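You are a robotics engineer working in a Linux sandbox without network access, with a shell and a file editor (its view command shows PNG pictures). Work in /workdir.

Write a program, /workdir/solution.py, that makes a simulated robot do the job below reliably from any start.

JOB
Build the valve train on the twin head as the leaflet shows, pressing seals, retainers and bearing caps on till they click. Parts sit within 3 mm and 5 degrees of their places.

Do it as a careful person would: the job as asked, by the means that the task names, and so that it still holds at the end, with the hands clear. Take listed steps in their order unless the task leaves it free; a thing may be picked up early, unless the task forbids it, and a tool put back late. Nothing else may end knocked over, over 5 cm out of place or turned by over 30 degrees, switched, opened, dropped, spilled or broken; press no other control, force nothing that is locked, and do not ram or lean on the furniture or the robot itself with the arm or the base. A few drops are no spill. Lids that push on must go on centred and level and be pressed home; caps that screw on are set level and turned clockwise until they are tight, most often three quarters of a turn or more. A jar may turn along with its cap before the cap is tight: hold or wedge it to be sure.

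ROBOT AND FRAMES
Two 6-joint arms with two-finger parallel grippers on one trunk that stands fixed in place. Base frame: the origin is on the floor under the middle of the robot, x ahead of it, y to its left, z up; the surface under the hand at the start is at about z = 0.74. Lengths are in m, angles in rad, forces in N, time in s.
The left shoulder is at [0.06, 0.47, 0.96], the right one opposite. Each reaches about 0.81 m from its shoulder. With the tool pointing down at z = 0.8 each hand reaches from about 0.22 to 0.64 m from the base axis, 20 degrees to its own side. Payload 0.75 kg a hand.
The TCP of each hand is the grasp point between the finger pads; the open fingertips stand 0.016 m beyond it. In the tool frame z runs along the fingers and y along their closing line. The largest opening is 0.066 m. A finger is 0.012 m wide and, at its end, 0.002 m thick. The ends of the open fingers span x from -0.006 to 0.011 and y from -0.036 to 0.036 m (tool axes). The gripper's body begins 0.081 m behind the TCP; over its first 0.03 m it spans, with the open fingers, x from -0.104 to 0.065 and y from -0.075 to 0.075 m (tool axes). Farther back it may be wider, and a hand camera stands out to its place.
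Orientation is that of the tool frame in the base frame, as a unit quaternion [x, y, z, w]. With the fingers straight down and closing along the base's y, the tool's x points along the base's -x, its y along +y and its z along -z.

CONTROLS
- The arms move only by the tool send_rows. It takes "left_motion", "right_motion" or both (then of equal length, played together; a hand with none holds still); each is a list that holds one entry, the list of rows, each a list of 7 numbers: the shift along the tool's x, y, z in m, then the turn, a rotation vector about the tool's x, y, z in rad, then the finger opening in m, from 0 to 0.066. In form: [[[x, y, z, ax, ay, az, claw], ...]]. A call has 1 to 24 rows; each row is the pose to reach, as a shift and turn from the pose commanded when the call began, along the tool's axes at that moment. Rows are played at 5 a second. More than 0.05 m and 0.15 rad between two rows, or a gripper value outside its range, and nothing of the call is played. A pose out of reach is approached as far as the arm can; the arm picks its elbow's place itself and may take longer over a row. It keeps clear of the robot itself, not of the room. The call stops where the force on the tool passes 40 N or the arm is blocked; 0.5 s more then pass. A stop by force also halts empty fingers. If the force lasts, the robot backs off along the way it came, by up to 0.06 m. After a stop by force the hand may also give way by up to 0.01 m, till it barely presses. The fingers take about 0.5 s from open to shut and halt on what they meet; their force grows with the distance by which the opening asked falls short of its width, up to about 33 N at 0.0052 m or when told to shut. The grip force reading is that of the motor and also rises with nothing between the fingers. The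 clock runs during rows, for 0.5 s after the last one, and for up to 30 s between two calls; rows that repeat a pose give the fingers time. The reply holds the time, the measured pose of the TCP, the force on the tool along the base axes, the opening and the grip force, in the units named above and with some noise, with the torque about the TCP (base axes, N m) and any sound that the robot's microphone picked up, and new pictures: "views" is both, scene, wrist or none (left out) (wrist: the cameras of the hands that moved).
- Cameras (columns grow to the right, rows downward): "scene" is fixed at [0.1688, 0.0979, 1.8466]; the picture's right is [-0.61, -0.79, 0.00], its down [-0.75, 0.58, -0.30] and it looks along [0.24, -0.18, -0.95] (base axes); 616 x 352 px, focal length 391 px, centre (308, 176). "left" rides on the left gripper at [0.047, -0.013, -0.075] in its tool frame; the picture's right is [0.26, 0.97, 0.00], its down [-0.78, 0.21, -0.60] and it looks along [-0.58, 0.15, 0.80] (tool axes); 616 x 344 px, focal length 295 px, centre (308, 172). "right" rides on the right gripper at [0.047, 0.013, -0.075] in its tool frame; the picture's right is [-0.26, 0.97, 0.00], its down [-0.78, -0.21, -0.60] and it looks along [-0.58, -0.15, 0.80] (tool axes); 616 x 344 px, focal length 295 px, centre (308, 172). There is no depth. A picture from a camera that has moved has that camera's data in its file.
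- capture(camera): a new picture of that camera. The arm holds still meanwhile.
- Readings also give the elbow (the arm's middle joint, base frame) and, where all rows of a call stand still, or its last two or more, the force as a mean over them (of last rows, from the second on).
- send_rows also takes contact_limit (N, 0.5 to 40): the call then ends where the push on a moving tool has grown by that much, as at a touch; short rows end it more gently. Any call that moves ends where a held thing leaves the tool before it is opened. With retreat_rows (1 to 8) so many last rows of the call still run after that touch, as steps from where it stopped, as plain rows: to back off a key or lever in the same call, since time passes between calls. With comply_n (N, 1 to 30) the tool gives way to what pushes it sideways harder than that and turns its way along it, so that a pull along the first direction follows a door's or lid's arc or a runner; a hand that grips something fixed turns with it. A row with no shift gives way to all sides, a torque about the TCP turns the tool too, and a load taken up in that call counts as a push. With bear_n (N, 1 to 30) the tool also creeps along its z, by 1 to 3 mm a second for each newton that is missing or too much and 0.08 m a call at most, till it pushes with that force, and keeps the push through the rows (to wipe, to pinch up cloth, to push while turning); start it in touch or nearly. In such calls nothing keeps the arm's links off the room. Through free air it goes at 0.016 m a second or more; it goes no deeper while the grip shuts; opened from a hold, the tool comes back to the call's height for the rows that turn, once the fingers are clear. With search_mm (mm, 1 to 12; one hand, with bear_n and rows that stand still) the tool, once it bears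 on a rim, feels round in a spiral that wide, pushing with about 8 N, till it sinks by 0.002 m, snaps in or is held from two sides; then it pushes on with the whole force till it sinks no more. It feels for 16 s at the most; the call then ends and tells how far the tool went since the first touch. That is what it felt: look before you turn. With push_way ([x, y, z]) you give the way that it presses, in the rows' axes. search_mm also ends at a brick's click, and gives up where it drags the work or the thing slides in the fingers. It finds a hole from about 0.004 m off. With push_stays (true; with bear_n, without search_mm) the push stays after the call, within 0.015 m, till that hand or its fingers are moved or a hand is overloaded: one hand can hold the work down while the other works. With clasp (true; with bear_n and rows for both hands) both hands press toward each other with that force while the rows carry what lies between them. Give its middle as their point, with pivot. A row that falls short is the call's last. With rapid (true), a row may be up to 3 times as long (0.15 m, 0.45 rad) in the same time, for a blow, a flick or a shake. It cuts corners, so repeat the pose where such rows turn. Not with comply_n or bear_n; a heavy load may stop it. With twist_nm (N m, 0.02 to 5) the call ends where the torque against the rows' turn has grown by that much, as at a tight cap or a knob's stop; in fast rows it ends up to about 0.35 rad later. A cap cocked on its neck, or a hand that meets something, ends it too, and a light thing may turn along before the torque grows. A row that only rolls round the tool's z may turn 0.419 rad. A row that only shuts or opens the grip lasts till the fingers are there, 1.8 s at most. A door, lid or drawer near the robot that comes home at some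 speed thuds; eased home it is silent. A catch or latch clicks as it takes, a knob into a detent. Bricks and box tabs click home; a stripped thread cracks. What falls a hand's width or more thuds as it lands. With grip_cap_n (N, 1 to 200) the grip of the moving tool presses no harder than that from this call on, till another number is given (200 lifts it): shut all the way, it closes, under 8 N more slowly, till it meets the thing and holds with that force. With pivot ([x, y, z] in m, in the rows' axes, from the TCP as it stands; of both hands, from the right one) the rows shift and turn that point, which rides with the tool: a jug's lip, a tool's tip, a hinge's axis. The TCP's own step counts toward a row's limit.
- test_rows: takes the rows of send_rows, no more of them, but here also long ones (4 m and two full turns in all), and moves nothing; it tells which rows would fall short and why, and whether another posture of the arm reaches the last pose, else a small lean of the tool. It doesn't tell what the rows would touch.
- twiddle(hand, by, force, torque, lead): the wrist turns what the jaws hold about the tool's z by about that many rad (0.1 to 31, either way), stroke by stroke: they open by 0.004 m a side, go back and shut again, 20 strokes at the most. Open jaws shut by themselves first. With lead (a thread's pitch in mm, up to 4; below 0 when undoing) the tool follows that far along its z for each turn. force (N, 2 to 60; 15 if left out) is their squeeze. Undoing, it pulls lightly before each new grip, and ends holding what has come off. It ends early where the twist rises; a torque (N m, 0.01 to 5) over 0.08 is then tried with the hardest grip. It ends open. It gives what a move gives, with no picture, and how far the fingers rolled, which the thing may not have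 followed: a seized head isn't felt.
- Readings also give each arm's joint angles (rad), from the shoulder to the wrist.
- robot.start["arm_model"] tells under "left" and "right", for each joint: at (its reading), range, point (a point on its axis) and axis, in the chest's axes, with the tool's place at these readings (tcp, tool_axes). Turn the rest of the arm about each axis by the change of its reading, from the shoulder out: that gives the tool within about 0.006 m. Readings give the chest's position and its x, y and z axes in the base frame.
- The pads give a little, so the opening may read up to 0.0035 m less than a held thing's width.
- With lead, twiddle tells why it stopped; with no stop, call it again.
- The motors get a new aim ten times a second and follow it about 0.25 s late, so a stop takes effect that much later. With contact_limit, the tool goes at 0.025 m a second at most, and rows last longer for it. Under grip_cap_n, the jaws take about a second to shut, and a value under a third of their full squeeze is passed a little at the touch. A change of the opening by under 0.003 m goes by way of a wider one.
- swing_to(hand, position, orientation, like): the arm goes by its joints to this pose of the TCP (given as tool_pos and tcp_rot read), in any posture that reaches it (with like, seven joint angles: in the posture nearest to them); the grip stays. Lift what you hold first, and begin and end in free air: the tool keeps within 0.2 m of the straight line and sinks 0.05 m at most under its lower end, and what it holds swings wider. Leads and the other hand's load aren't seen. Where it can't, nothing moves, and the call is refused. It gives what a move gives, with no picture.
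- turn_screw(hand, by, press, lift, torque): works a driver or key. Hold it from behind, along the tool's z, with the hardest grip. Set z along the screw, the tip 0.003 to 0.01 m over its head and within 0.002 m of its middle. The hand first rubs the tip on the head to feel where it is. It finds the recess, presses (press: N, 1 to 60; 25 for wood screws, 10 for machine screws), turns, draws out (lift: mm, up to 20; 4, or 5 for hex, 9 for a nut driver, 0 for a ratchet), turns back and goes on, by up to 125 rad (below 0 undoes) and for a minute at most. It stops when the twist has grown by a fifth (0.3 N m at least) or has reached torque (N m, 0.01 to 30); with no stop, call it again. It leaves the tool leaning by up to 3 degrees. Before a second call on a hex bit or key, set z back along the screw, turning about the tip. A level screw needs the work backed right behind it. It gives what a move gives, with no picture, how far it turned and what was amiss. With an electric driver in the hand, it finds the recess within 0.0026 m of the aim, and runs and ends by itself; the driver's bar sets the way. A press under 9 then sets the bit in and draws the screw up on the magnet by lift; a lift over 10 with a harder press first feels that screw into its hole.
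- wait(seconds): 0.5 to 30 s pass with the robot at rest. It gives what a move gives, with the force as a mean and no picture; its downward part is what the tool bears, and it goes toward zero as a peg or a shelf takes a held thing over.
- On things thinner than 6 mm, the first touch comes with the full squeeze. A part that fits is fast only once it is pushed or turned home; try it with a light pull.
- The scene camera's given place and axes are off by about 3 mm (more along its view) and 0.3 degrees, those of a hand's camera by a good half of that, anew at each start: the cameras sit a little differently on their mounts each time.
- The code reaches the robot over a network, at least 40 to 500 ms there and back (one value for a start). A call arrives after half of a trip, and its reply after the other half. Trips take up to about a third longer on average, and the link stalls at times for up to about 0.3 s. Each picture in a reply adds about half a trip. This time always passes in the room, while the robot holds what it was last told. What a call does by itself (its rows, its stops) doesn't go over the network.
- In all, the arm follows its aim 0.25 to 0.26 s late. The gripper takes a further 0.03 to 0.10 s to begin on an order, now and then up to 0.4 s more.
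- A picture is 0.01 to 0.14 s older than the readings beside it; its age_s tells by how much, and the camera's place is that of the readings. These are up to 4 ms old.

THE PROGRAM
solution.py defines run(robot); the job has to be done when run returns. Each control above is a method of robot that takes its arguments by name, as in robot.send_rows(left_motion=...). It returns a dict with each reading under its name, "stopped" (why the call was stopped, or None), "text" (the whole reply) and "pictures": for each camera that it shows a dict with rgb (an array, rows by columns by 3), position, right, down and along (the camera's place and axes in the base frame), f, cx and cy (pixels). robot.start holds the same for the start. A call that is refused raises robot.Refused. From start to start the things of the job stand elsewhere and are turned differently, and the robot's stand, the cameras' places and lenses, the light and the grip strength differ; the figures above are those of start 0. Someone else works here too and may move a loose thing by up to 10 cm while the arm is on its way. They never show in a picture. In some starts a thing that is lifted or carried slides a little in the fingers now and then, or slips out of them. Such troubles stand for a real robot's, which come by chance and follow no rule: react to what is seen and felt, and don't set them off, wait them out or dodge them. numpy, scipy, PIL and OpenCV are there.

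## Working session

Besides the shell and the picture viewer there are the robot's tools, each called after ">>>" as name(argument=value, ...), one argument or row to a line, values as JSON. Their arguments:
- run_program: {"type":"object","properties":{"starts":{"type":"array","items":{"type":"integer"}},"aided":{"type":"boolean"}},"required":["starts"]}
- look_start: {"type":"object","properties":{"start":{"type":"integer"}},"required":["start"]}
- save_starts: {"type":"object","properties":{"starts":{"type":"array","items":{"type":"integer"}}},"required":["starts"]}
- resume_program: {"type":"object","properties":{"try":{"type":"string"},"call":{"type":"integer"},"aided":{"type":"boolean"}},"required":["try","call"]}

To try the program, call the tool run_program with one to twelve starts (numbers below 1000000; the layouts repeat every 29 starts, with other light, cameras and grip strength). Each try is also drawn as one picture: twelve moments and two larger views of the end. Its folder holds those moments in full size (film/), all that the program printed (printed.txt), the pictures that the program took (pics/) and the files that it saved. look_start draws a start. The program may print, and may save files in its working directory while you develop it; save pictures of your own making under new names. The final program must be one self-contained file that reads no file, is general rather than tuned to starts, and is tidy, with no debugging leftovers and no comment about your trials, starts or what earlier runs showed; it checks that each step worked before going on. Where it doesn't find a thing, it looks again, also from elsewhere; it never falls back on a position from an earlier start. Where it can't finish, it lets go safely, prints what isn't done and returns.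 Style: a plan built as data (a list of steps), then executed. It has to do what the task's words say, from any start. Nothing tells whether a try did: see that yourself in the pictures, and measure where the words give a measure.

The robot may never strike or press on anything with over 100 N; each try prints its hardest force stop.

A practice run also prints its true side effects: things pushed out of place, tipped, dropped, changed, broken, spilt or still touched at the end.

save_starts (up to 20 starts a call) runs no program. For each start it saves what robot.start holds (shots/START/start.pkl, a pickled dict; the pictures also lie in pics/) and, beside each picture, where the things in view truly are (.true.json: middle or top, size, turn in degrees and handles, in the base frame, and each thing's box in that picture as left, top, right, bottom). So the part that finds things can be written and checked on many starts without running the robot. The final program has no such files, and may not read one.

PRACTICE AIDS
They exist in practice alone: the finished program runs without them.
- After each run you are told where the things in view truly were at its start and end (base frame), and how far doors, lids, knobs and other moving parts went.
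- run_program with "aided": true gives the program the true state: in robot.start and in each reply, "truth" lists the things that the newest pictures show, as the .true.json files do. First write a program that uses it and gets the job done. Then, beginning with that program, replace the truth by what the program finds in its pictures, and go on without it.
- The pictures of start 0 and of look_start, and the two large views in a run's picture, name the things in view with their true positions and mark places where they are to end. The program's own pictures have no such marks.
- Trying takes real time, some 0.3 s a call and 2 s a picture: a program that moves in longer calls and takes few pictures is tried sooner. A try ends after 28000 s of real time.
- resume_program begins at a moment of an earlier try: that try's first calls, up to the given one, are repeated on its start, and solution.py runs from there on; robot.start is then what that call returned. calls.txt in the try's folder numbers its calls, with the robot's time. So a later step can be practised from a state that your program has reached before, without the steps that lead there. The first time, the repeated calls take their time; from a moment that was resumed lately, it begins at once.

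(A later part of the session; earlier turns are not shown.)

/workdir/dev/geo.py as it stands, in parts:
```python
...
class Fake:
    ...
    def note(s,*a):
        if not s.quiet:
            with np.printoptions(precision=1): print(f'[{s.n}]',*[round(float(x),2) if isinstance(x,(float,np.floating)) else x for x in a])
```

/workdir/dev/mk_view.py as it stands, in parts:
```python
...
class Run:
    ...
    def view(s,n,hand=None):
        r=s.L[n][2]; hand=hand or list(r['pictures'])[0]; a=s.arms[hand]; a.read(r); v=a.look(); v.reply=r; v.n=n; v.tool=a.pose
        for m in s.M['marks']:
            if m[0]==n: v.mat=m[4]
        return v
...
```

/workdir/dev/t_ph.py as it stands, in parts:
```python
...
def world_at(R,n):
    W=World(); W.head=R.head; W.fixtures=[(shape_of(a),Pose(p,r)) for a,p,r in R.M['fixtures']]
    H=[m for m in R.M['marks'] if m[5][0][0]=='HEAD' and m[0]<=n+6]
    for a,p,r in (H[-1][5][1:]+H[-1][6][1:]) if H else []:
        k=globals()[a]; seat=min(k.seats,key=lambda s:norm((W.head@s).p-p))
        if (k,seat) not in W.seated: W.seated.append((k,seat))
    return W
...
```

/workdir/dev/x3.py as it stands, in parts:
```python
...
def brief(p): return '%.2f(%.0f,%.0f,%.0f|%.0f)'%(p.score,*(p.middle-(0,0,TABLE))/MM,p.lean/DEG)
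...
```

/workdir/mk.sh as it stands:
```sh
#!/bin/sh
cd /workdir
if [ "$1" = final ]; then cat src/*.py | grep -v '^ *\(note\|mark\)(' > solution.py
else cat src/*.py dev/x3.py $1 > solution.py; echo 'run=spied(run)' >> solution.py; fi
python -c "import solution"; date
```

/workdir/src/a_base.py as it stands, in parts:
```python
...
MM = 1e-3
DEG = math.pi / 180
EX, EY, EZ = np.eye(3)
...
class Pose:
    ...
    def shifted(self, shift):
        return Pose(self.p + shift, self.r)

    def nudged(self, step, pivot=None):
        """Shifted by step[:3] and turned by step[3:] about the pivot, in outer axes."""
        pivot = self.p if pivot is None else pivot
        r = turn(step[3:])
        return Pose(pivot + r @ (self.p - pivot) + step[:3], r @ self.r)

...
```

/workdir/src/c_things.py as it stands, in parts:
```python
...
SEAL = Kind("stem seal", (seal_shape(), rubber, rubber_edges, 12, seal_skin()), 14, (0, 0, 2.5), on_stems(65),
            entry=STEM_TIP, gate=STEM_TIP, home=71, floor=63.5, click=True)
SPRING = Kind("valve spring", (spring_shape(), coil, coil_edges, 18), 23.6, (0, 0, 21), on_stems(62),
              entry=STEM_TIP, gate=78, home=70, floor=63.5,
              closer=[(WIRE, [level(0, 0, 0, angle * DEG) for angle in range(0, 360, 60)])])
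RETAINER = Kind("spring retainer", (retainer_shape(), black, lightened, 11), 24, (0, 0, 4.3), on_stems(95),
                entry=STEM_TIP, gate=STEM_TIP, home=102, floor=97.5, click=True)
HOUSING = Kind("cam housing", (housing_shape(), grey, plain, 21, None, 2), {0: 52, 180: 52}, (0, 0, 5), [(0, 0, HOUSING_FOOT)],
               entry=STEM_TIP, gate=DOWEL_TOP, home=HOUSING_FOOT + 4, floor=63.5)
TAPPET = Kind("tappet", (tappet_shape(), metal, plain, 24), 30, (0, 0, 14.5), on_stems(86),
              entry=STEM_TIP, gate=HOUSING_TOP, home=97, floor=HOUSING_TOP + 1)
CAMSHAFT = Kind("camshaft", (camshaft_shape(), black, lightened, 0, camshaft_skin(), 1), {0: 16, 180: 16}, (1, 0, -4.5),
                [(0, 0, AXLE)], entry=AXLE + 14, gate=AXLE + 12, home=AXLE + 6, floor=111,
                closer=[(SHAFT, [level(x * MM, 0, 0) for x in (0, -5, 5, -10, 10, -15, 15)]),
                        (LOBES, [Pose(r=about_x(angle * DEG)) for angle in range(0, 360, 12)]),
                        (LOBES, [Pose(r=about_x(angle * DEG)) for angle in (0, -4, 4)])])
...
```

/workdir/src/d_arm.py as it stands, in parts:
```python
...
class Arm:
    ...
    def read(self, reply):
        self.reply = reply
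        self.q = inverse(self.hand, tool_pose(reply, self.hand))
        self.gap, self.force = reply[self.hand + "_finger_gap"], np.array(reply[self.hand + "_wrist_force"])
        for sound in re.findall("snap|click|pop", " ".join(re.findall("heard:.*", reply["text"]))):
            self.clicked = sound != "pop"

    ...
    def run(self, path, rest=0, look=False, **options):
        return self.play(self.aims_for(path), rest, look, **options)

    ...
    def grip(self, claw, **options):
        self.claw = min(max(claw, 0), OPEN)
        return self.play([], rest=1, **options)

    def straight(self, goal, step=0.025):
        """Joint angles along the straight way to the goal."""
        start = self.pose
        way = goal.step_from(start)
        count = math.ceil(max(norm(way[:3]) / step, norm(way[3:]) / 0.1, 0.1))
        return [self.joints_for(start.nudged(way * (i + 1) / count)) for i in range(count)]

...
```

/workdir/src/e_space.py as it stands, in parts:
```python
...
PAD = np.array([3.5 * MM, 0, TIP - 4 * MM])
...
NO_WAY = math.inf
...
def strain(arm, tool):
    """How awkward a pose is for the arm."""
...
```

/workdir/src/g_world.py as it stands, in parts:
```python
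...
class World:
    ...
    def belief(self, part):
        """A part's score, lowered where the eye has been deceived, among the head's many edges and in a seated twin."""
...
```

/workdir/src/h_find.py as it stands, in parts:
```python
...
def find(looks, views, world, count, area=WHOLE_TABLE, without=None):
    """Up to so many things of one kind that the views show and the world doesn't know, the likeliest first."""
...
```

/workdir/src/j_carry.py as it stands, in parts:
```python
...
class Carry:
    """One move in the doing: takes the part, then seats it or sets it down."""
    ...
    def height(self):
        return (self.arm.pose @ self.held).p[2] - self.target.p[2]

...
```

```bash
cd /workdir; export OMP_NUM_THREADS=1; cat > dev/t_221.py <<'E'
exec(open('/workdir/dev/t_ph.py').read().split("def features")[0])
R=Run('025_start221'); W=world_at(R,561); W.dropped={TAPPET}
W.seated=[(k,s) for k in (SEAL,SPRING,RETAINER,HOUSING) for s in k.seats]+[(TAPPET,s) for s in TAPPET.seats[1:]]
V=[R.view(n,h) for n in range(564,577) for h in R.L[n][2]['pictures']]
print([(brief(p),round(W.belief(p),2)) for p in find(TAPPET,V,W,4)])
for ns in ((559,),(559,561),(595,),(600,),(610,),(648,),(649,)):
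    print(ns,[(brief(p),round(W.belief(p),2)) for p in find(TAPPET,[R.view(n) for n in ns],W,3,np.array([[.3,-.1],[.6,.2]]))])
E
python dev/t_221.py
cat > dev/hack3.py <<'E'

# dev only: short camshaft practice. Skips the small parts under the housing, drops the camshaft once from a height.
import os, random
START=int(os.getcwd().split('start')[-1]) if 'start' in os.getcwd() else -1
RNG=random.Random(START*7+1)
_install=install
def install(place,kind):
    w=place.world
    if kind in (SEAL,SPRING,RETAINER):
        w.seated+=[(kind,s) for s in kind.seats]; return
    _install(place,kind)
_book=World.book_seated
def book(s,part,seat):
    keep=[p for p in s.parts if p.kind in (SEAL,SPRING,RETAINER)]; _book(s,part,seat); s.parts+=keep
World.book_seated=book
_fh=fit_head
def fit_head(view,world,*a):
    w=copy.copy(world); w.seated=[x for x in world.seated if x[0] not in (SEAL,SPRING,RETAINER)]; return _fh(view,w,*a)
DONE=[]
_take=Carry.take
def take(s):
    _take(s)
    if s.kind is CAMSHAFT and not DONE:
        DONE.append(1)
        if START%4==3: Carry.SLIDES=tuple(x+(3*MM if START%8==3 else -3*MM) for x in Carry.SLIDES); s.slide=Carry.SLIDES[0]; note('BIAS',s.slide/MM); return
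        a=s.arm; base=a.pose
        for ang in (RNG.choice((1,-1))*x for x in (65,55,45,35,25,0)):
            goal=base.nudged(np.r_[0,0,0.04,(base@s.held).r[:,0]*ang*DEG],base(PAD))
            if strain(a,goal)<NO_WAY: break
        a.run(a.straight(goal)); note('DROP',ang); a.grip(a.gap+14*MM); a.run(a.straight(base.shifted(0.04*EZ))); a.grip(0)
Carry.take=take
_sp=Carry.sight_part
def sp(s,*a):
    r=_sp(s,*a)
    if s.kind is CAMSHAFT: note('roll',s.roll/DEG,s.lean/DEG)
    return r
Carry.sight_part=sp
E
./mk.sh dev/hack3.py
```

```text
[('0.61(425,134,113|179)', np.float64(0.48)), ('0.46(423,96,114|0)', np.float64(0.37)), ('0.35(544,-21,16|89)', np.float64(0.35)), ('0.30(536,14,15|93)', np.float64(0.3))]
(559,) [('0.34(535,16,14|94)', np.float64(0.34)), ('0.42(425,123,112|179)', np.float64(0.34)), ('0.61(425,3,113|1)', np.float64(0.29))]
(559, 561) [('0.47(535,16,14|89)', np.float64(0.47)), ('0.31(517,-81,15|97)', np.float64(0.31)), ('0.61(425,3,113|1)', np.float64(0.29))]
(595,) [('0.60(422,85,119|4)', np.float64(0.48)), ('0.52(410,155,139|94)', np.float64(0.42)), ('0.42(433,155,129|90)', np.float64(0.34))]
(600,) [('0.72(430,33,122|7)', np.float64(0.58)), ('0.54(536,17,14|87)', np.float64(0.54)), ('0.75(430,71,114|0)', np.float64(0.36))]
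(610,) [('0.50(535,16,15|90)', np.float64(0.5)), ('0.45(397,-101,16|97)', np.float64(0.45)), ('0.40(437,-99,15|90)', np.float64(0.4))]
(648,) [('0.55(532,16,14|88)', np.float64(0.55)), ('0.50(439,-45,137|94)', np.float64(0.4)), ('0.70(427,-14,114|0)', np.float64(0.34))]
(649,) [('0.62(410,-14,118|3)', np.float64(0.5)), ('0.47(515,-52,15|89)', np.float64(0.47)), ('0.54(411,25,117|6)', np.float64(0.43))]
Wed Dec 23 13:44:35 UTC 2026
```

>>> run_program(
  starts=[232,233,234,235,236,237,238,239,240,241],
  aided=true,
)

```text
start 232: the program ran to its end; ended at 616 s after 209 calls; force stops 0; side effects: vt cam on the floor; picture: runs/026_start232/film.png
truly, at the start (base frame, m): blue valve spring middle [0.502, 0.292, 0.764], turned 38.0 degrees; bucket tappet middle [0.292, 0.2, 0.752], turned 151.0 degrees; blue valve spring middle [0.289, 0.273, 0.758], turned 108.0 degrees; bucket tappet middle [0.331, 0.024, 0.752], turned -180.0 degrees; blue valve spring middle [0.569, 0.278, 0.764], turned 83.0 degrees; blue valve spring middle [0.359, 0.2, 0.764], turned -88.0 degrees; bucket tappet middle [0.439, 0.313, 0.758], turned -170.0 degrees; cam housing middle [0.339, -0.334, 0.764], turned -91.0 degrees; camshaft middle [0.445, -0.361, 0.77], turned -102.0 degrees; stem seal middle [0.319, 0.345, 0.752], turned -105.0 degrees; spring retainer middle [0.371, 0.081, 0.745], turned -160.0 degrees; stem seal middle [0.618, 0.249, 0.746], turned 96.0 degrees; spring retainer middle [0.584, -0.082, 0.745], turned 162.0 degrees; stem seal middle [0.285, 0.117, 0.746], turned -103.0 degrees; spring retainer middle [0.381, 0.313, 0.751], turned -76.0 degrees; stem seal middle [0.317, -0.091, 0.746], turned 130.0 degrees
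truly, at the end (base frame, m): blue valve spring middle [0.502, 0.292, 0.764], turned 38.0 degrees; bucket tappet middle [0.475, -0.029, 0.838], turned 58.0 degrees; blue valve spring middle [0.289, 0.273, 0.758], turned 108.0 degrees; bucket tappet middle [0.475, -0.113, 0.838], turned 180.0 degrees; blue valve spring middle [0.569, 0.278, 0.764], turned 83.0 degrees; bucket tappet middle [0.475, 0.014, 0.838], turned 111.0 degrees; blue valve spring middle [0.359, 0.2, 0.764], turned -88.0 degrees; bucket tappet middle [0.475, -0.071, 0.838], turned 82.0 degrees; cam housing middle [0.475, -0.05, 0.846], turned 90.0 degrees; stem seal middle [0.319, 0.345, 0.752], turned -105.0 degrees; spring retainer middle [0.371, 0.081, 0.745], turned -160.0 degrees; stem seal middle [0.618, 0.249, 0.746], turned 96.0 degrees; spring retainer middle [0.584, -0.082, 0.745], turned 162.0 degrees; stem seal middle [0.285, 0.117, 0.746], turned -103.0 degrees; spring retainer middle [0.381, 0.313, 0.751], turned -76.0 degrees; stem seal middle [0.317, -0.091, 0.746], turned 130.0 degrees
Done: press the four stem seals on, green side up, till they click
Done: set the four valve springs over the stems
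Done: press the four spring retainers on till they click
cam housing: it has slipped out of the fingers
Done: set the cam housing on its dowels
Done: put the four tappets in, closed side up
camshaft: it has slipped out of the fingers
Giving up: 1 of 1 seats for a camshaft are still empty
Not done: lay the camshaft in, its sprocket at the label's end
Not done: press the two bearing caps on till they click

start 233: the program ran to its end; ended at 492 s after 248 calls; force stops 0; side effects: none; picture: runs/026_start233/film.png
truly, at the start (base frame, m): blue valve spring middle [0.555, 0.429, 0.758], turned -88.0 degrees; bucket tappet middle [0.536, 0.215, 0.757], turned -177.0 degrees; blue valve spring middle [0.274, 0.064, 0.758], turned 29.0 degrees; bucket tappet middle [0.586, 0.139, 0.752], turned 108.0 degrees; blue valve spring middle [0.357, 0.166, 0.764], turned 171.0 degrees; bucket tappet middle [0.279, 0.429, 0.752], turned 13.0 degrees; blue valve spring middle [0.358, 0.351, 0.764], turned 94.0 degrees; bucket tappet middle [0.429, 0.286, 0.758], turned -65.0 degrees; cam housing middle [0.273, -0.357, 0.764], turned -96.0 degrees; camshaft middle [0.392, -0.387, 0.77], turned -74.0 degrees; spring retainer middle [0.653, 0.263, 0.745], turned 46.0 degrees; spring retainer middle [0.281, -0.002, 0.745], turned -85.0 degrees; stem seal middle [0.248, -0.12, 0.746], turned 19.0 degrees; spring retainer middle [0.495, 0.319, 0.751], turned -160.0 degrees; stem seal middle [0.248, -0.062, 0.746], turned 2.0 degrees; spring retainer middle [0.579, 0.249, 0.745], turned 158.0 degrees
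truly, at the end (base frame, m): blue valve spring middle [0.274, 0.064, 0.758], turned 29.0 degrees; blue valve spring middle [0.357, 0.166, 0.764], turned 171.0 degrees; bucket tappet middle [0.425, -0.113, 0.838], turned -138.0 degrees; cam housing middle [0.425, -0.05, 0.846], turned 90.0 degrees; camshaft middle [0.425, -0.055, 0.863], turned -90.0 degrees; spring retainer middle [0.281, -0.002, 0.745], turned -85.0 degrees; stem seal middle [0.248, -0.12, 0.746], turned 19.0 degrees; stem seal middle [0.248, -0.062, 0.746], turned 2.0 degrees; bearing cap middle [0.425, -0.148, 0.872], turned -90.0 degrees; bearing cap middle [0.425, 0.048, 0.872], turned 90.0 degrees; camshaft rest middle [0.381, -0.385, 0.755], turned -73.0 degrees; kitting board middle [0.395, 0.25, 0.743], turned -90.0 degrees
Done: press the four stem seals on, green side up, till they click
Done: set the four valve springs over the stems
Done: press the four spring retainers on till they click
Done: set the cam housing on its dowels
Done: put the four tappets in, closed side up
camshaft: it has slipped out of the fingers
Done: lay the camshaft in, its sprocket at the label's end
Done: press the two bearing caps on till they click

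start 234: the program ran to its end; ended at 575 s after 273 calls; force stops 0; side effects: none; picture: runs/026_start234/film.png
truly, at the start (base frame, m): blue valve spring middle [0.399, 0.291, 0.758], turned 61.0 degrees; bucket tappet middle [0.523, 0.276, 0.752], turned 168.0 degrees; blue valve spring middle [0.241, 0.193, 0.758], turned 121.0 degrees; bucket tappet middle [0.383, 0.096, 0.758], turned 107.0 degrees; blue valve spring middle [0.507, -0.23, 0.758], turned 135.0 degrees; bucket tappet middle [0.591, -0.191, 0.752], turned 148.0 degrees; blue valve spring middle [0.434, 0.087, 0.764], turned -156.0 degrees; bucket tappet middle [0.525, -0.091, 0.752], turned 141.0 degrees; cam housing middle [0.286, -0.262, 0.764], turned 104.0 degrees; camshaft middle [0.446, -0.504, 0.77], turned -112.0 degrees; spring retainer middle [0.66, 0.174, 0.745], turned -124.0 degrees; stem seal middle [0.284, -0.123, 0.746], turned -178.0 degrees; spring retainer middle [0.273, -0.075, 0.745], turned -84.0 degrees; stem seal middle [0.224, -0.066, 0.746], turned 163.0 degrees; spring retainer middle [0.635, 0.072, 0.745], turned -58.0 degrees; spring retainer middle [0.597, -0.05, 0.745], turned -127.0 degrees
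truly, at the end (base frame, m): blue valve spring middle [0.399, 0.291, 0.758], turned 61.0 degrees; bucket tappet middle [0.425, -0.263, 0.838], turned 2.0 degrees; bucket tappet middle [0.425, -0.179, 0.838], turned 92.0 degrees; blue valve spring middle [0.507, -0.23, 0.758], turned 135.0 degrees; bucket tappet middle [0.425, -0.137, 0.838], turned 179.0 degrees; bucket tappet middle [0.425, -0.221, 0.838], turned -160.0 degrees; cam housing middle [0.425, -0.2, 0.846], turned -90.0 degrees; camshaft middle [0.425, -0.204, 0.863], turned -90.0 degrees; stem seal middle [0.284, -0.123, 0.746], turned -178.0 degrees; spring retainer middle [0.273, -0.075, 0.745], turned -84.0 degrees; stem seal middle [0.224, -0.066, 0.746], turned 163.0 degrees; bearing cap middle [0.425, -0.298, 0.872], turned 90.0 degrees; camshaft rest middle [0.441, -0.497, 0.755], turned -107.0 degrees
Done: press the four stem seals on, green side up, till they click
Done: set the four valve springs over the stems
Done: press the four spring retainers on till they click
cam housing: it has gone from under the fingers
Done: set the cam housing on its dowels
Done: put the four tappets in, closed side up
camshaft: it has slipped out of the fingers
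Done: lay the camshaft in, its sprocket at the label's end
Done: press the two bearing caps on till they click

start 235: the program ran to its end; ended at 698 s after 267 calls; force stops 0; side effects: none; picture: runs/026_start235/film.png
truly, at the start (base frame, m): blue valve spring middle [0.473, 0.223, 0.764], turned 143.0 degrees; bucket tappet middle [0.434, 0.165, 0.758], turned -93.0 degrees; blue valve spring middle [0.584, 0.009, 0.758], turned 168.0 degrees; bucket tappet middle [0.293, 0.198, 0.755], turned 121.0 degrees; blue valve spring middle [0.599, 0.457, 0.758], turned 43.0 degrees; bucket tappet middle [0.378, 0.325, 0.758], turned -32.0 degrees; blue valve spring middle [0.492, 0.454, 0.758], turned -86.0 degrees; bucket tappet middle [0.667, 0.156, 0.752], turned 102.0 degrees; cam housing middle [0.33, -0.31, 0.764], turned -89.0 degrees; camshaft middle [0.438, -0.376, 0.77], turned -68.0 degrees; spring retainer middle [0.354, 0.0, 0.745], turned 146.0 degrees; stem seal middle [0.548, 0.383, 0.746], turned -108.0 degrees; spring retainer middle [0.364, -0.072, 0.745], turned 133.0 degrees; stem seal middle [0.675, 0.362, 0.746], turned 41.0 degrees; spring retainer middle [0.668, 0.249, 0.745], turned -171.0 degrees; spring retainer middle [0.368, 0.258, 0.751], turned -5.0 degrees
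truly, at the end (base frame, m): bucket tappet middle [0.475, 0.013, 0.838], turned 175.0 degrees; blue valve spring middle [0.339, -0.141, 0.758], turned -140.0 degrees; bucket tappet middle [0.475, -0.113, 0.838], turned 116.0 degrees; blue valve spring middle [0.599, 0.457, 0.758], turned 43.0 degrees; bucket tappet middle [0.475, -0.029, 0.838], turned -137.0 degrees; blue valve spring middle [0.492, 0.454, 0.758], turned -86.0 degrees; bucket tappet middle [0.475, -0.071, 0.838], turned 88.0 degrees; cam housing middle [0.475, -0.05, 0.846], turned -90.0 degrees; camshaft middle [0.475, -0.056, 0.863], turned -90.0 degrees; stem seal middle [0.548, 0.383, 0.746], turned -108.0 degrees; spring retainer middle [0.364, -0.072, 0.745], turned 133.0 degrees; stem seal middle [0.675, 0.362, 0.746], turned 41.0 degrees; spring retainer middle [0.668, 0.249, 0.745], turned -171.0 degrees; spring retainer middle [0.368, 0.258, 0.751], turned -5.0 degrees; bearing cap middle [0.475, 0.048, 0.872], turned 90.0 degrees; bearing cap middle [0.475, -0.148, 0.872], turned 90.0 degrees
Done: press the four stem seals on, green side up, till they click
Done: set the four valve springs over the stems
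Done: press the four spring retainers on till they click
Done: set the cam housing on its dowels
tappet: it has gone from under the fingers
Done: put the four tappets in, closed side up
camshaft: it is not home in its seat
Done: lay the camshaft in, its sprocket at the label's end
Done: press the two bearing caps on till they click

start 236: the program ran to its end; ended at 666 s after 256 calls; force stops 0; side effects: none; picture: runs/026_start236/film.png
truly, at the start (base frame, m): blue valve spring middle [0.494, 0.413, 0.758], turned 31.0 degrees; bucket tappet middle [0.344, 0.331, 0.755], turned 93.0 degrees; blue valve spring middle [0.299, 0.282, 0.764], turned -50.0 degrees; bucket tappet middle [0.328, 0.026, 0.752], turned 169.0 degrees; blue valve spring middle [0.546, -0.071, 0.758], turned -9.0 degrees; bucket tappet middle [0.305, -0.08, 0.752], turned 107.0 degrees; blue valve spring middle [0.622, 0.126, 0.758], turned 28.0 degrees; bucket tappet middle [0.513, 0.069, 0.756], turned 58.0 degrees; cam housing middle [0.271, -0.434, 0.764], turned -90.0 degrees; camshaft middle [0.564, -0.291, 0.756], turned 91.0 degrees; stem seal middle [0.466, 0.162, 0.752], turned -166.0 degrees; spring retainer middle [0.427, 0.152, 0.751], turned 62.0 degrees; stem seal middle [0.516, 0.269, 0.752], turned -103.0 degrees; spring retainer middle [0.26, 0.175, 0.751], turned 30.0 degrees; stem seal middle [0.516, 0.173, 0.752], turned -96.0 degrees; spring retainer middle [0.254, -0.154, 0.745], turned -178.0 degrees
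truly, at the end (base frame, m): blue valve spring middle [0.494, 0.413, 0.758], turned 31.0 degrees; bucket tappet middle [0.425, -0.037, 0.838], turned -93.0 degrees; blue valve spring middle [0.299, 0.281, 0.764], turned -50.0 degrees; bucket tappet middle [0.425, -0.163, 0.838], turned -160.0 degrees; blue valve spring middle [0.546, -0.071, 0.758], turned -9.0 degrees; bucket tappet middle [0.425, -0.121, 0.838], turned 94.0 degrees; blue valve spring middle [0.622, 0.126, 0.758], turned 28.0 degrees; bucket tappet middle [0.425, -0.079, 0.838], turned 70.0 degrees; cam housing middle [0.425, -0.1, 0.846], turned 90.0 degrees; camshaft middle [0.425, -0.105, 0.863], turned -90.0 degrees; spring retainer middle [0.427, 0.152, 0.751], turned 62.0 degrees; spring retainer middle [0.26, 0.175, 0.751], turned 30.0 degrees; spring retainer middle [0.254, -0.154, 0.745], turned -178.0 degrees; spring retainer middle [0.243, 0.384, 0.745], turned -127.0 degrees; bearing cap middle [0.425, -0.002, 0.872], turned 91.0 degrees; bearing cap middle [0.425, -0.198, 0.872], turned -90.0 degrees
Done: press the four stem seals on, green side up, till they click
Done: set the four valve springs over the stems
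Done: press the four spring retainers on till they click
Done: set the cam housing on its dowels
Done: put the four tappets in, closed side up
camshaft: it has slipped out of the fingers
Done: lay the camshaft in, its sprocket at the label's end
Done: press the two bearing caps on till they click

start 237: the program ran to its end; ended at 836 s after 346 calls; force stops 0; side effects: none; picture: runs/026_start237/film.png
truly, at the start (base frame, m): blue valve spring middle [0.312, 0.27, 0.764], turned 42.0 degrees; bucket tappet middle [0.397, 0.166, 0.758], turned 4.0 degrees; blue valve spring middle [0.582, 0.014, 0.758], turned -9.0 degrees; bucket tappet middle [0.506, 0.004, 0.752], turned -53.0 degrees; blue valve spring middle [0.559, -0.131, 0.758], turned 117.0 degrees; bucket tappet middle [0.481, 0.131, 0.758], turned -153.0 degrees; blue valve spring middle [0.228, 0.148, 0.758], turned 169.0 degrees; bucket tappet middle [0.315, 0.004, 0.752], turned 162.0 degrees; cam housing middle [0.276, -0.408, 0.764], turned 74.0 degrees; camshaft middle [0.384, -0.429, 0.77], turned -87.0 degrees; stem seal middle [0.64, 0.232, 0.746], turned -47.0 degrees; spring retainer middle [0.385, 0.247, 0.751], turned -25.0 degrees; stem seal middle [0.547, -0.069, 0.746], turned -41.0 degrees; spring retainer middle [0.34, 0.068, 0.749], turned -107.0 degrees; stem seal middle [0.314, -0.159, 0.746], turned -14.0 degrees; spring retainer middle [0.253, 0.012, 0.745], turned 34.0 degrees
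truly, at the end (base frame, m): blue valve spring middle [0.312, 0.27, 0.764], turned 42.0 degrees; bucket tappet middle [0.425, -0.079, 0.838], turned -115.0 degrees; blue valve spring middle [0.582, 0.014, 0.758], turned -9.0 degrees; bucket tappet middle [0.425, -0.163, 0.838], turned 83.0 degrees; blue valve spring middle [0.559, -0.131, 0.758], turned 117.0 degrees; bucket tappet middle [0.425, -0.037, 0.838], turned 160.0 degrees; bucket tappet middle [0.425, -0.121, 0.839], turned 162.0 degrees; cam housing middle [0.425, -0.1, 0.846], turned 90.0 degrees; camshaft middle [0.425, -0.105, 0.863], turned -90.0 degrees; spring retainer middle [0.385, 0.247, 0.751], turned -25.0 degrees; stem seal middle [0.547, -0.069, 0.746], turned -41.0 degrees; stem seal middle [0.314, -0.159, 0.746], turned -14.0 degrees; stem seal middle [0.548, 0.26, 0.746], turned 54.0 degrees; spring retainer middle [0.289, -0.121, 0.745], turned -94.0 degrees; bearing cap middle [0.425, -0.002, 0.872], turned -90.0 degrees; bearing cap middle [0.425, -0.198, 0.872], turned 90.0 degrees
Done: press the four stem seals on, green side up, till they click
Done: set the four valve springs over the stems
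Done: press the four spring retainers on till they click
cam housing: it has gone from under the fingers
Done: set the cam housing on its dowels
Done: put the four tappets in, closed side up
camshaft: it has slipped out of the fingers
camshaft: it has slipped out of the fingers
camshaft: it is not home in its seat
camshaft: it is not home in its seat
Done: lay the camshaft in, its sprocket at the label's end
Done: press the two bearing caps on till they click

start 238: the program ran to its end; ended at 568 s after 250 calls; force stops 0; side effects: none; picture: runs/026_start238/film.png
truly, at the start (base frame, m): blue valve spring middle [0.237, 0.231, 0.752], turned -95.0 degrees; bucket tappet middle [0.422, 0.436, 0.755], turned -14.0 degrees; blue valve spring middle [0.35, 0.21, 0.764], turned -84.0 degrees; bucket tappet middle [0.537, 0.087, 0.752], turned -173.0 degrees; blue valve spring middle [0.622, -0.063, 0.758], turned 75.0 degrees; bucket tappet middle [0.617, 0.098, 0.752], turned 9.0 degrees; blue valve spring middle [0.329, 0.515, 0.758], turned 70.0 degrees; bucket tappet middle [0.583, 0.246, 0.752], turned -30.0 degrees; cam housing middle [0.293, -0.338, 0.764], turned 113.0 degrees; camshaft middle [0.531, -0.087, 0.756], turned 87.0 degrees; stem seal middle [0.243, 0.312, 0.746], turned 5.0 degrees; spring retainer middle [0.561, 0.419, 0.745], turned 34.0 degrees; stem seal middle [0.507, 0.304, 0.752], turned -145.0 degrees; spring retainer middle [0.419, 0.242, 0.751], turned 126.0 degrees; stem seal middle [0.552, 0.133, 0.746], turned -179.0 degrees; spring retainer middle [0.652, 0.472, 0.745], turned -18.0 degrees
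truly, at the end (base frame, m): bucket tappet middle [0.425, -0.021, 0.838], turned -125.0 degrees; blue valve spring middle [0.35, 0.21, 0.764], turned -83.0 degrees; bucket tappet middle [0.425, 0.021, 0.838], turned -174.0 degrees; blue valve spring middle [0.622, -0.063, 0.758], turned 75.0 degrees; bucket tappet middle [0.425, -0.063, 0.838], turned -23.0 degrees; cam housing middle [0.425, 0.0, 0.846], turned -90.0 degrees; camshaft middle [0.425, -0.004, 0.863], turned -90.0 degrees; stem seal middle [0.552, 0.133, 0.746], turned -179.0 degrees; spring retainer middle [0.652, 0.472, 0.745], turned -18.0 degrees; stem seal middle [0.291, 0.082, 0.746], turned -14.0 degrees; spring retainer middle [0.286, -0.149, 0.745], turned 85.0 degrees; bearing cap middle [0.425, -0.098, 0.872], turned -90.0 degrees; bearing cap middle [0.425, 0.098, 0.872], turned -90.0 degrees; camshaft rest middle [0.395, -0.3, 0.755], turned -90.0 degrees; kitting board middle [0.395, 0.3, 0.743], turned -90.0 degrees
Done: press the four stem seals on, green side up, till they click
Done: set the four valve springs over the stems
Done: press the four spring retainers on till they click
Done: set the cam housing on its dowels
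Done: put the four tappets in, closed side up
camshaft: it has slipped out of the fingers
Done: lay the camshaft in, its sprocket at the label's end
Done: press the two bearing caps on till they click

start 239: the program ran to its end; ended at 625 s after 241 calls; force stops 0; side effects: none; picture: runs/026_start239/film.png
truly, at the start (base frame, m): blue valve spring middle [0.505, 0.269, 0.764], turned 124.0 degrees; bucket tappet middle [0.341, 0.388, 0.755], turned 155.0 degrees; blue valve spring middle [0.418, 0.327, 0.764], turned 76.0 degrees; bucket tappet middle [0.648, 0.282, 0.752], turned -14.0 degrees; blue valve spring middle [0.305, -0.085, 0.758], turned -49.0 degrees; bucket tappet middle [0.252, 0.141, 0.756], turned 103.0 degrees; blue valve spring middle [0.218, -0.136, 0.758], turned -1.0 degrees; bucket tappet middle [0.464, 0.334, 0.758], turned 12.0 degrees; cam housing middle [0.319, -0.403, 0.764], turned -87.0 degrees; camshaft middle [0.455, -0.359, 0.77], turned -102.0 degrees; spring retainer middle [0.584, 0.141, 0.745], turned -70.0 degrees; stem seal middle [0.439, 0.414, 0.746], turned -160.0 degrees; spring retainer middle [0.555, 0.085, 0.745], turned -98.0 degrees; spring retainer middle [0.566, 0.273, 0.745], turned -25.0 degrees; stem seal middle [0.368, 0.468, 0.746], turned -164.0 degrees; spring retainer middle [0.581, -0.095, 0.745], turned 135.0 degrees
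truly, at the end (base frame, m): bucket tappet middle [0.425, -0.113, 0.838], turned 3.0 degrees; bucket tappet middle [0.425, -0.029, 0.838], turned -59.0 degrees; blue valve spring middle [0.305, -0.085, 0.758], turned -49.0 degrees; bucket tappet middle [0.425, -0.071, 0.838], turned -138.0 degrees; blue valve spring middle [0.218, -0.136, 0.758], turned -1.0 degrees; bucket tappet middle [0.425, 0.013, 0.838], turned -33.0 degrees; cam housing middle [0.425, -0.05, 0.846], turned 90.0 degrees; camshaft middle [0.425, -0.054, 0.863], turned -90.0 degrees; spring retainer middle [0.581, -0.095, 0.745], turned 135.0 degrees; bearing cap middle [0.425, -0.148, 0.872], turned 90.0 degrees; bearing cap middle [0.425, 0.048, 0.872], turned -90.0 degrees; camshaft rest middle [0.452, -0.354, 0.755], turned -102.0 degrees; kitting board middle [0.395, 0.25, 0.743], turned -90.0 degrees
Done: press the four stem seals on, green side up, till they click
Done: set the four valve springs over the stems
Done: press the four spring retainers on till they click
Done: set the cam housing on its dowels
Done: put the four tappets in, closed side up
camshaft: it is not home in its seat
camshaft: it is not home in its seat
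Done: lay the camshaft in, its sprocket at the label's end
Done: press the two bearing caps on till they click

start 240: the program ran to its end; ended at 578 s after 201 calls; force stops 0; side effects: vt cam on the floor; picture: runs/026_start240/film.png
truly, at the start (base frame, m): blue valve spring middle [0.584, 0.161, 0.758], turned -67.0 degrees; bucket tappet middle [0.494, 0.274, 0.758], turned -145.0 degrees; blue valve spring middle [0.501, 0.066, 0.758], turned 7.0 degrees; bucket tappet middle [0.338, 0.264, 0.758], turned 46.0 degrees; blue valve spring middle [0.466, 0.53, 0.758], turned 10.0 degrees; bucket tappet middle [0.245, 0.308, 0.752], turned 93.0 degrees; blue valve spring middle [0.323, 0.007, 0.758], turned 168.0 degrees; bucket tappet middle [0.529, 0.513, 0.752], turned 161.0 degrees; cam housing middle [0.265, -0.373, 0.764], turned -88.0 degrees; camshaft middle [0.403, -0.278, 0.77], turned -99.0 degrees; spring retainer middle [0.245, 0.087, 0.745], turned 73.0 degrees; stem seal middle [0.407, 0.354, 0.752], turned -1.0 degrees; spring retainer middle [0.592, 0.283, 0.745], turned 24.0 degrees; stem seal middle [0.4, 0.495, 0.746], turned 25.0 degrees; stem seal middle [0.474, 0.163, 0.746], turned -84.0 degrees; spring retainer middle [0.58, 0.073, 0.745], turned -108.0 degrees
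truly, at the end (base frame, m): blue valve spring middle [0.584, 0.161, 0.758], turned -67.0 degrees; bucket tappet middle [0.425, -0.021, 0.838], turned -176.0 degrees; blue valve spring middle [0.501, 0.066, 0.758], turned 7.0 degrees; bucket tappet middle [0.425, 0.063, 0.838], turned 30.0 degrees; bucket tappet middle [0.425, -0.063, 0.838], turned 177.0 degrees; blue valve spring middle [0.323, 0.007, 0.758], turned 168.0 degrees; bucket tappet middle [0.425, 0.021, 0.838], turned 101.0 degrees; cam housing middle [0.425, 0.0, 0.846], turned 90.0 degrees; spring retainer middle [0.245, 0.087, 0.745], turned 73.0 degrees; spring retainer middle [0.592, 0.283, 0.745], turned 24.0 degrees; spring retainer middle [0.243, -0.013, 0.745], turned -90.0 degrees; stem seal middle [0.474, 0.163, 0.746], turned -84.0 degrees; spring retainer middle [0.58, 0.073, 0.745], turned -108.0 degrees; bearing cap middle [0.52, -0.208, 0.749], turned -161.0 degrees; bearing cap middle [0.552, -0.296, 0.749], turned 50.0 degrees; kitting board middle [0.395, 0.3, 0.743], turned -90.0 degrees
Done: press the four stem seals on, green side up, till they click
Done: set the four valve springs over the stems
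Done: press the four spring retainers on till they click
Done: set the cam housing on its dowels
Done: put the four tappets in, closed side up
camshaft: it has slipped out of the fingers
Giving up: 1 of 1 seats for a camshaft are still empty
Not done: lay the camshaft in, its sprocket at the label's end
Not done: press the two bearing caps on till they click

start 241: the program ran to its end; ended at 585 s after 300 calls; force stops 0; side effects: none; picture: runs/026_start241/film.png
truly, at the start (base frame, m): blue valve spring middle [0.474, 0.389, 0.758], turned -33.0 degrees; bucket tappet middle [0.426, 0.21, 0.758], turned -168.0 degrees; blue valve spring middle [0.284, 0.32, 0.752], turned 82.0 degrees; bucket tappet middle [0.615, -0.057, 0.752], turned -89.0 degrees; blue valve spring middle [0.534, 0.235, 0.764], turned 102.0 degrees; bucket tappet middle [0.373, 0.296, 0.758], turned 164.0 degrees; blue valve spring middle [0.374, -0.166, 0.758], turned -61.0 degrees; bucket tappet middle [0.493, 0.116, 0.758], turned -11.0 degrees; cam housing middle [0.341, -0.348, 0.764], turned 104.0 degrees; camshaft middle [0.488, -0.383, 0.77], turned -106.0 degrees; stem seal middle [0.422, 0.166, 0.752], turned -88.0 degrees; spring retainer middle [0.634, 0.137, 0.745], turned 37.0 degrees; stem seal middle [0.496, 0.279, 0.752], turned -71.0 degrees; spring retainer middle [0.348, -0.006, 0.745], turned -31.0 degrees; stem seal middle [0.351, 0.041, 0.746], turned -118.0 degrees; spring retainer middle [0.584, -0.112, 0.745], turned 30.0 degrees
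truly, at the end (base frame, m): blue valve spring middle [0.474, 0.389, 0.758], turned -33.0 degrees; blue valve spring middle [0.284, 0.32, 0.752], turned 82.0 degrees; bucket tappet middle [0.475, -0.121, 0.838], turned -59.0 degrees; blue valve spring middle [0.534, 0.235, 0.764], turned 102.0 degrees; bucket tappet middle [0.475, -0.163, 0.838], turned -166.0 degrees; blue valve spring middle [0.374, -0.166, 0.758], turned -61.0 degrees; cam housing middle [0.475, -0.1, 0.846], turned 90.0 degrees; camshaft middle [0.475, -0.105, 0.863], turned -90.0 degrees; spring retainer middle [0.634, 0.137, 0.745], turned 37.0 degrees; spring retainer middle [0.348, -0.006, 0.745], turned -31.0 degrees; bearing cap middle [0.475, -0.198, 0.872], turned 91.0 degrees; bearing cap middle [0.475, -0.002, 0.872], turned 90.0 degrees; camshaft rest middle [0.487, -0.38, 0.755], turned -108.0 degrees; kitting board middle [0.445, 0.2, 0.743], turned -90.0 degrees
Done: press the four stem seals on, green side up, till they click
Done: set the four valve springs over the stems
Done: press the four spring retainers on till they click
Done: set the cam housing on its dowels
Done: put the four tappets in, closed side up
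camshaft: it has slipped out of the fingers
Done: lay the camshaft in, its sprocket at the label's end
bearing cap: it has gone from under the fingers
Done: press the two bearing caps on till they click
```

```bash
cd /workdir; cp old/final_023.py solution.py; for s in 233 234 235 236 237 238 239 241; do echo "=== $s"; awk '/== camshaft/{f=1} /== bearing cap/{if(f&&r)exit} /release/{if(f)r=1} f' runs/026_start$s/notes.txt | grep -E "DROP|BIAS|ASTRAY|MISHAP|roll|swing|release|confirm|!" | sed -E 's/ +/ /g; s/\[ /[/g; s/ [0-9]+s\]/]/' | cut -c1-110; done
```

```text
=== 233
[144] DROP -25
[150] ASTRAY it has slipped out of the fingers
[159] roll -59.27 30.0
[160] roll -59.23 30.0
[172] swing -10.23 -59.23 [-0.7 2.4 -5.4] [-9.3 -9.2 -1.4]
[179] swing 19.0 -19.0 [1.5 0.6 0.9] [7.5 10.5 -3.9]
[180] roll -14.81 19.0
[190] swing 2.1 -14.81 [0. 1.8 -3.8] [-7.6 -8.4 -0.7]
[195] swing -2.1 2.1 [1.5 0.9 -0.6] [-6.9 -7.7 -5.2]
[196] roll 4.47 -2.1
[203] release -0.67 -1.5 -2.1 4.47
[207] confirm 0.59 375.1 0.77 42.54 [[-0.5 0.5 -0.4] [-1.1 0.5 0.8]]
=== 234
[177] DROP -45
[183] ASTRAY it has slipped out of the fingers
[192] roll 102.2 -30.0
[193] roll 101.92 -30.0
[205] swing 30.0 101.92 [0.5 -1. -5.4] [5.1 4.9 -2.9]
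[209] swing -30.0 41.92 [1.3 0.5 -1. ] [-8.3 -4.1 -0.3]
[210] roll 36.59 -30.0
[219] swing 3.29 36.59 [-0.2 -1.9 -6.9] [7.2 5.9 -1.7]
[223] swing -3.29 3.29 [1.7 1.8 -1.2] [-5.4 -4.4 -5.6]
[224] roll 3.65 -3.29
[229] release -0.94 -1.5 -3.29 3.65
[233] confirm 0.57 360.41 0.91 42.32 [[-0.8 0.4 0.3] [-1. 0.4 0.8]]
=== 235
[158] BIAS 3.0
[159] roll 4.26 -3.52
[160] roll 4.53 -4.26
[167] release 3.3 -1.5 -4.53 4.53
[171] confirm 0.57 357.17 6.41 42.82 [[-0.3 -3.1 0.3] [-1.1 -2.9 9.7]]
[173] confirm 0.6 366.19 7.77 43.44 [[-0.3 -1.9 1. ] [-0.4 -1.7 8.1]]
[175] confirm 0.61 310.38 1.58 42.58 [[0.1 -1.8 0. ] [-0.2 -1.7 8.4]]
[175] ASTRAY it is not home in its seat
[181] confirm 0.58 281.23 7.83 43.63 [[0.3 -2.9 -0.4] [-0. -2.8 7.8]]
[183] confirm 0.61 304.08 1.34 42.35 [[0.2 -1.9 0.5] [-0. -1.8 9. ]]
[185] confirm 0.59 350.09 7.26 44.35 [[-0.4 -1.6 1.3] [-0.2 -1.5 7.6]]
[196] roll -0.16 0.15
[197] roll -0.67 0.16
[206] release -0.49 -1.5 0.67 -0.67
[210] confirm 0.55 349.22 1.51 42.27 [[-0.7 -1.3 0.5] [-1. -1.3 0.8]]
=== 236
[142] DROP -25
[143] ! None heard: thud
[148] ASTRAY it has slipped out of the fingers
[167] roll -37.67 0.0
[180] roll -41.37 30.0
[181] roll -39.8 30.0
[192] swing -4.9 -39.8 [0.8 0.3 -6.4] [-7.2 -7.4 -1.3]
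[197] swing 4.9 -4.9 [2.8 0.5 0.7] [9.2 8.7 -5.5]
[198] roll -4.09 4.9
[205] release -0.96 -1.5 4.9 -4.09
[209] confirm 0.55 349.04 0.84 42.36 [[-0.7 0.3 0.6] [-1.1 0.3 1.1]]
=== 237
[152] DROP -25
[158] ASTRAY it has slipped out of the fingers
[171] ! stopped in row 8 (right hand): the held thing left the tool; the commanded pose is now the measured on
[174] ASTRAY it has slipped out of the fingers
[184] roll 102.22 -21.0
[185] roll 102.25 -21.0
[192] swing 30.0 102.25 [-0.7 -0.9 -5.4] [4.8 7.2 -1.9]
[196] swing -21.0 51.25 [1.7 1. 0.7] [-10.9 -9.2 -6.9]
[197] roll 55.28 -21.0
[207] swing 17.14 55.28 [0.5 -2.3 -6.9] [6. 8.3 -1.8]
[211] swing -17.14 17.14 [0.8 1.2 0.4] [-9.8 -7.9 -5.8]
[212] roll 12.32 -17.14
[223] swing -2.41 12.32 [-1.2 -1.9 -6.6] [9.6 8.7 -0.8]
[230] swing 2.41 -2.41 [1. 0.6 1.2] [9.3 10.9 -6.6]
[231] roll 2.8 2.41
[238] release 1.7 -1.5 2.41 2.8
[242] confirm 0.59 366.91 8.09 43.15 [[-0.6 3.2 8. ] [-0.9 3.3 1.2]]
[244] confirm 0.65 362.42 2.75 41.99 [[-0.3 3.2 7.6] [0.3 3.4 -1. ]]
[246] confirm 0.66 397.99 8.86 43.84 [[0.5 2.3 9.3] [2.2 2.4 4. ]]
[246] ASTRAY it is not home in its seat
[249] confirm 0.61 397.25 8.04 43.46 [[-0.7 3. 8.1] [-0.8 3.1 1.3]]
[251] confirm 0.65 366.35 2.8 41.83 [[-0.3 3.1 7.9] [0.4 3.3 -1.1]]
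[253] confirm 0.67 403.96 8.94 43.89 [[0.5 2.1 9.5] [2.3 2.3 4.1]]
[262] roll 9.78 -10.17
[263] roll 9.83 -9.78
[271] release 1.89 -1.5 -9.83 9.83
[275] confirm 0.6 367.41 8.28 43.39 [[-0.5 4. 7.6] [-0.9 4.1 1.9]]
[277] confirm 0.63 354.85 2.66 42.01 [[0.1 3.4 6.2] [0.2 3.5 -0.8]]
[279] confirm 0.64 386.41 9.33 43.74 [[0.8 3. 9.4] [1.6 3.1 3.2]]
[279] ASTRAY it is not home in its seat
[282] confirm 0.63 393.53 8.3 42.93 [[-0.3 3.9 7.6] [-1.1 4. 2.2]]
[284] confirm 0.64 359.1 2.68 42.09 [[-0.1 3.8 7.2] [0.2 3.9 -0.6]]
[286] confirm 0.63 385.17 9.33 44.33 [[0.5 4.1 8.6] [0.9 4.3 1.3]]
[295] roll 2.06 -0.65
[296] roll 2.78 -2.06
[300] release -2.15 -1.5 -2.78 2.78
[304] confirm 0.59 365.01 1.05 41.81 [[-0.7 -0.8 0.1] [-1.4 -0.8 1.3]]
=== 238
[135] ! None right hand out of reach, approached as far as the arm can: row 8 (row 8: joint 6 at its end (1 is
[135] DROP -45
[141] ASTRAY it has slipped out of the fingers
[158] roll 35.38 -0.0
[159] roll 35.4 -0.0
[167] swing 17.7 35.4 [0.9 -2. -6.9] [6.3 9.2 -1.1]
[172] swing -7.08 17.7 [0.3 1.6 1.8] [-7.7 -7.9 -7.8]
[173] roll 12.05 -7.08
[182] swing 2.48 12.05 [0.6 -0.3 -8.8] [9.2 10.5 -0.3]
[187] swing -2.48 2.48 [0.6 2.2 -0.6] [-6.8 -6.9 -5.1]
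[188] roll 1.82 -2.48
[193] release -2.49 -1.5 -2.48 1.82
[197] confirm 0.58 352.15 0.88 41.83 [[-1. -0.4 1. ] [-1.2 -0.4 1.8]]
=== 239
[125] BIAS -3.0
[126] roll 3.98 -3.35
[127] roll 3.94 -3.98
[132] release 3.16 -1.5 -3.94 3.94
[136] confirm 0.57 358.52 8.2 43.83 [[-0.3 3.2 8.1] [-1. 3.3 1. ]]
[138] confirm 0.6 330.36 2.58 42.27 [[-0.8 3. 6.7] [-0.4 3.1 -1. ]]
[140] confirm 0.61 368.08 8.67 43.49 [[0.7 2.6 8.9] [1.7 2.7 3.1]]
[140] ASTRAY it is not home in its seat
[144] confirm 0.56 359.54 8.04 43.99 [[-0.3 3.2 7.8] [-0.8 3.4 0.7]]
[146] confirm 0.61 334.77 2.53 41.96 [[-0.8 3.4 6.5] [-0.4 3.5 -0.6]]
[148] confirm 0.61 365.04 8.8 43.41 [[0.8 2.5 9.1] [1.8 2.6 3.1]]
[158] roll 0.74 -0.36
[159] roll 0.7 -0.74
[164] release 3.51 -1.5 -0.7 0.7
[168] confirm 0.59 368.25 8.57 43.83 [[-0.4 3.5 8.3] [-0.8 3.6 0.6]]
[170] confirm 0.61 342.46 2.62 41.82 [[-0.3 4.2 7.7] [-0.1 4.4 -0.2]]
[172] confirm 0.61 373.37 9.02 43.61 [[0.8 2.8 9.1] [1.6 2.9 3.2]]
[172] ASTRAY it is not home in its seat
[178] confirm 0.59 368.07 8.37 43.46 [[-0.2 3.5 8.1] [-0.9 3.6 0.9]]
[180] confirm 0.61 337.1 3.04 42.1 [[-0.7 3.9 6.4] [-0.5 4. -0.9]]
[182] confirm 0.62 366.71 8.87 43.66 [[0.8 2.9 8.9] [1.6 3. 3. ]]
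[192] roll -3.91 0.88
[193] roll -3.57 3.91
[200] release -0.62 -1.5 3.57 -3.57
[204] confirm 0.53 327.11 0.67 42.63 [[-0.6 0.4 -0.1] [-1.1 0.4 0.8]]
=== 241
[155] DROP 55
[161] ASTRAY it has slipped out of the fingers
[170] roll -169.84 30.0
[171] roll -169.54 30.0
[183] swing -0.0 -169.54 [-0.5 2. -4.9] [-8. -7.5 -0.9]
[189] swing 30.0 -139.54 [1. 0.9 -1.2] [4.6 6.4 -4.4]
[190] roll -126.9 30.0
[199] swing -0.0 -126.9 [-0.6 1.9 -5.2] [-8.5 -7.5 -0.4]
[206] swing 30.0 -96.9 [0.9 0.7 -1.2] [5.3 7.9 -3.3]
[207] roll -96.62 30.0
[217] swing -0.0 -96.62 [-0.3 2.1 -4.8] [-8.6 -7.4 -0.9]
[224] swing 30.0 -66.62 [2. 1.8 -0.6] [1.8 4.1 -1.4]
[225] roll -12.41 30.0
[234] swing 8.8 -12.41 [0.2 2.1 -4.7] [-7.1 -7.3 -0.8]
[240] swing -8.8 8.8 [1.8 1.7 1.3] [-10. -8.4 -5.5]
[241] roll 11.27 -8.8
[246] release -1.76 -1.5 -8.8 11.27
[250] confirm 0.54 351.29 0.84 42.03 [[-0.8 0.2 0.6] [-1.1 0.2 0.9]]
```

```bash
cd /workdir; ls; ls src old; wc -l src/* solution.py; cat mk.sh
```

```text
dev
mk.sh
mkx.sh
old
pics
runs
shots
solution.py
src
start0
v
old:
final_023.py
sol_013.py
src1
src2
src3
src4
src5
src6
src7
src8
src9

src:
a_base.py
b_edges.py
b_hand.py
c_things.py
d_arm.py
e_space.py
f_head.py
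g_world.py
h_find.py
i_place.py
j_carry.py
k_plan.py
   119 src/a_base.py
   369 src/b_edges.py
    49 src/b_hand.py
   295 src/c_things.py
   235 src/d_arm.py
   307 src/e_space.py
    82 src/f_head.py
   109 src/g_world.py
   359 src/h_find.py
   207 src/i_place.py
   433 src/j_carry.py
    60 src/k_plan.py
  2568 solution.py
  5192 total
#!/bin/sh
cd /workdir
if [ "$1" = final ]; then cat src/*.py | grep -v '^ *\(note\|mark\)(' > solution.py
else cat src/*.py dev/x3.py $1 > solution.py; echo 'run=spied(run)' >> solution.py; fi
python -c "import solution"; date
```

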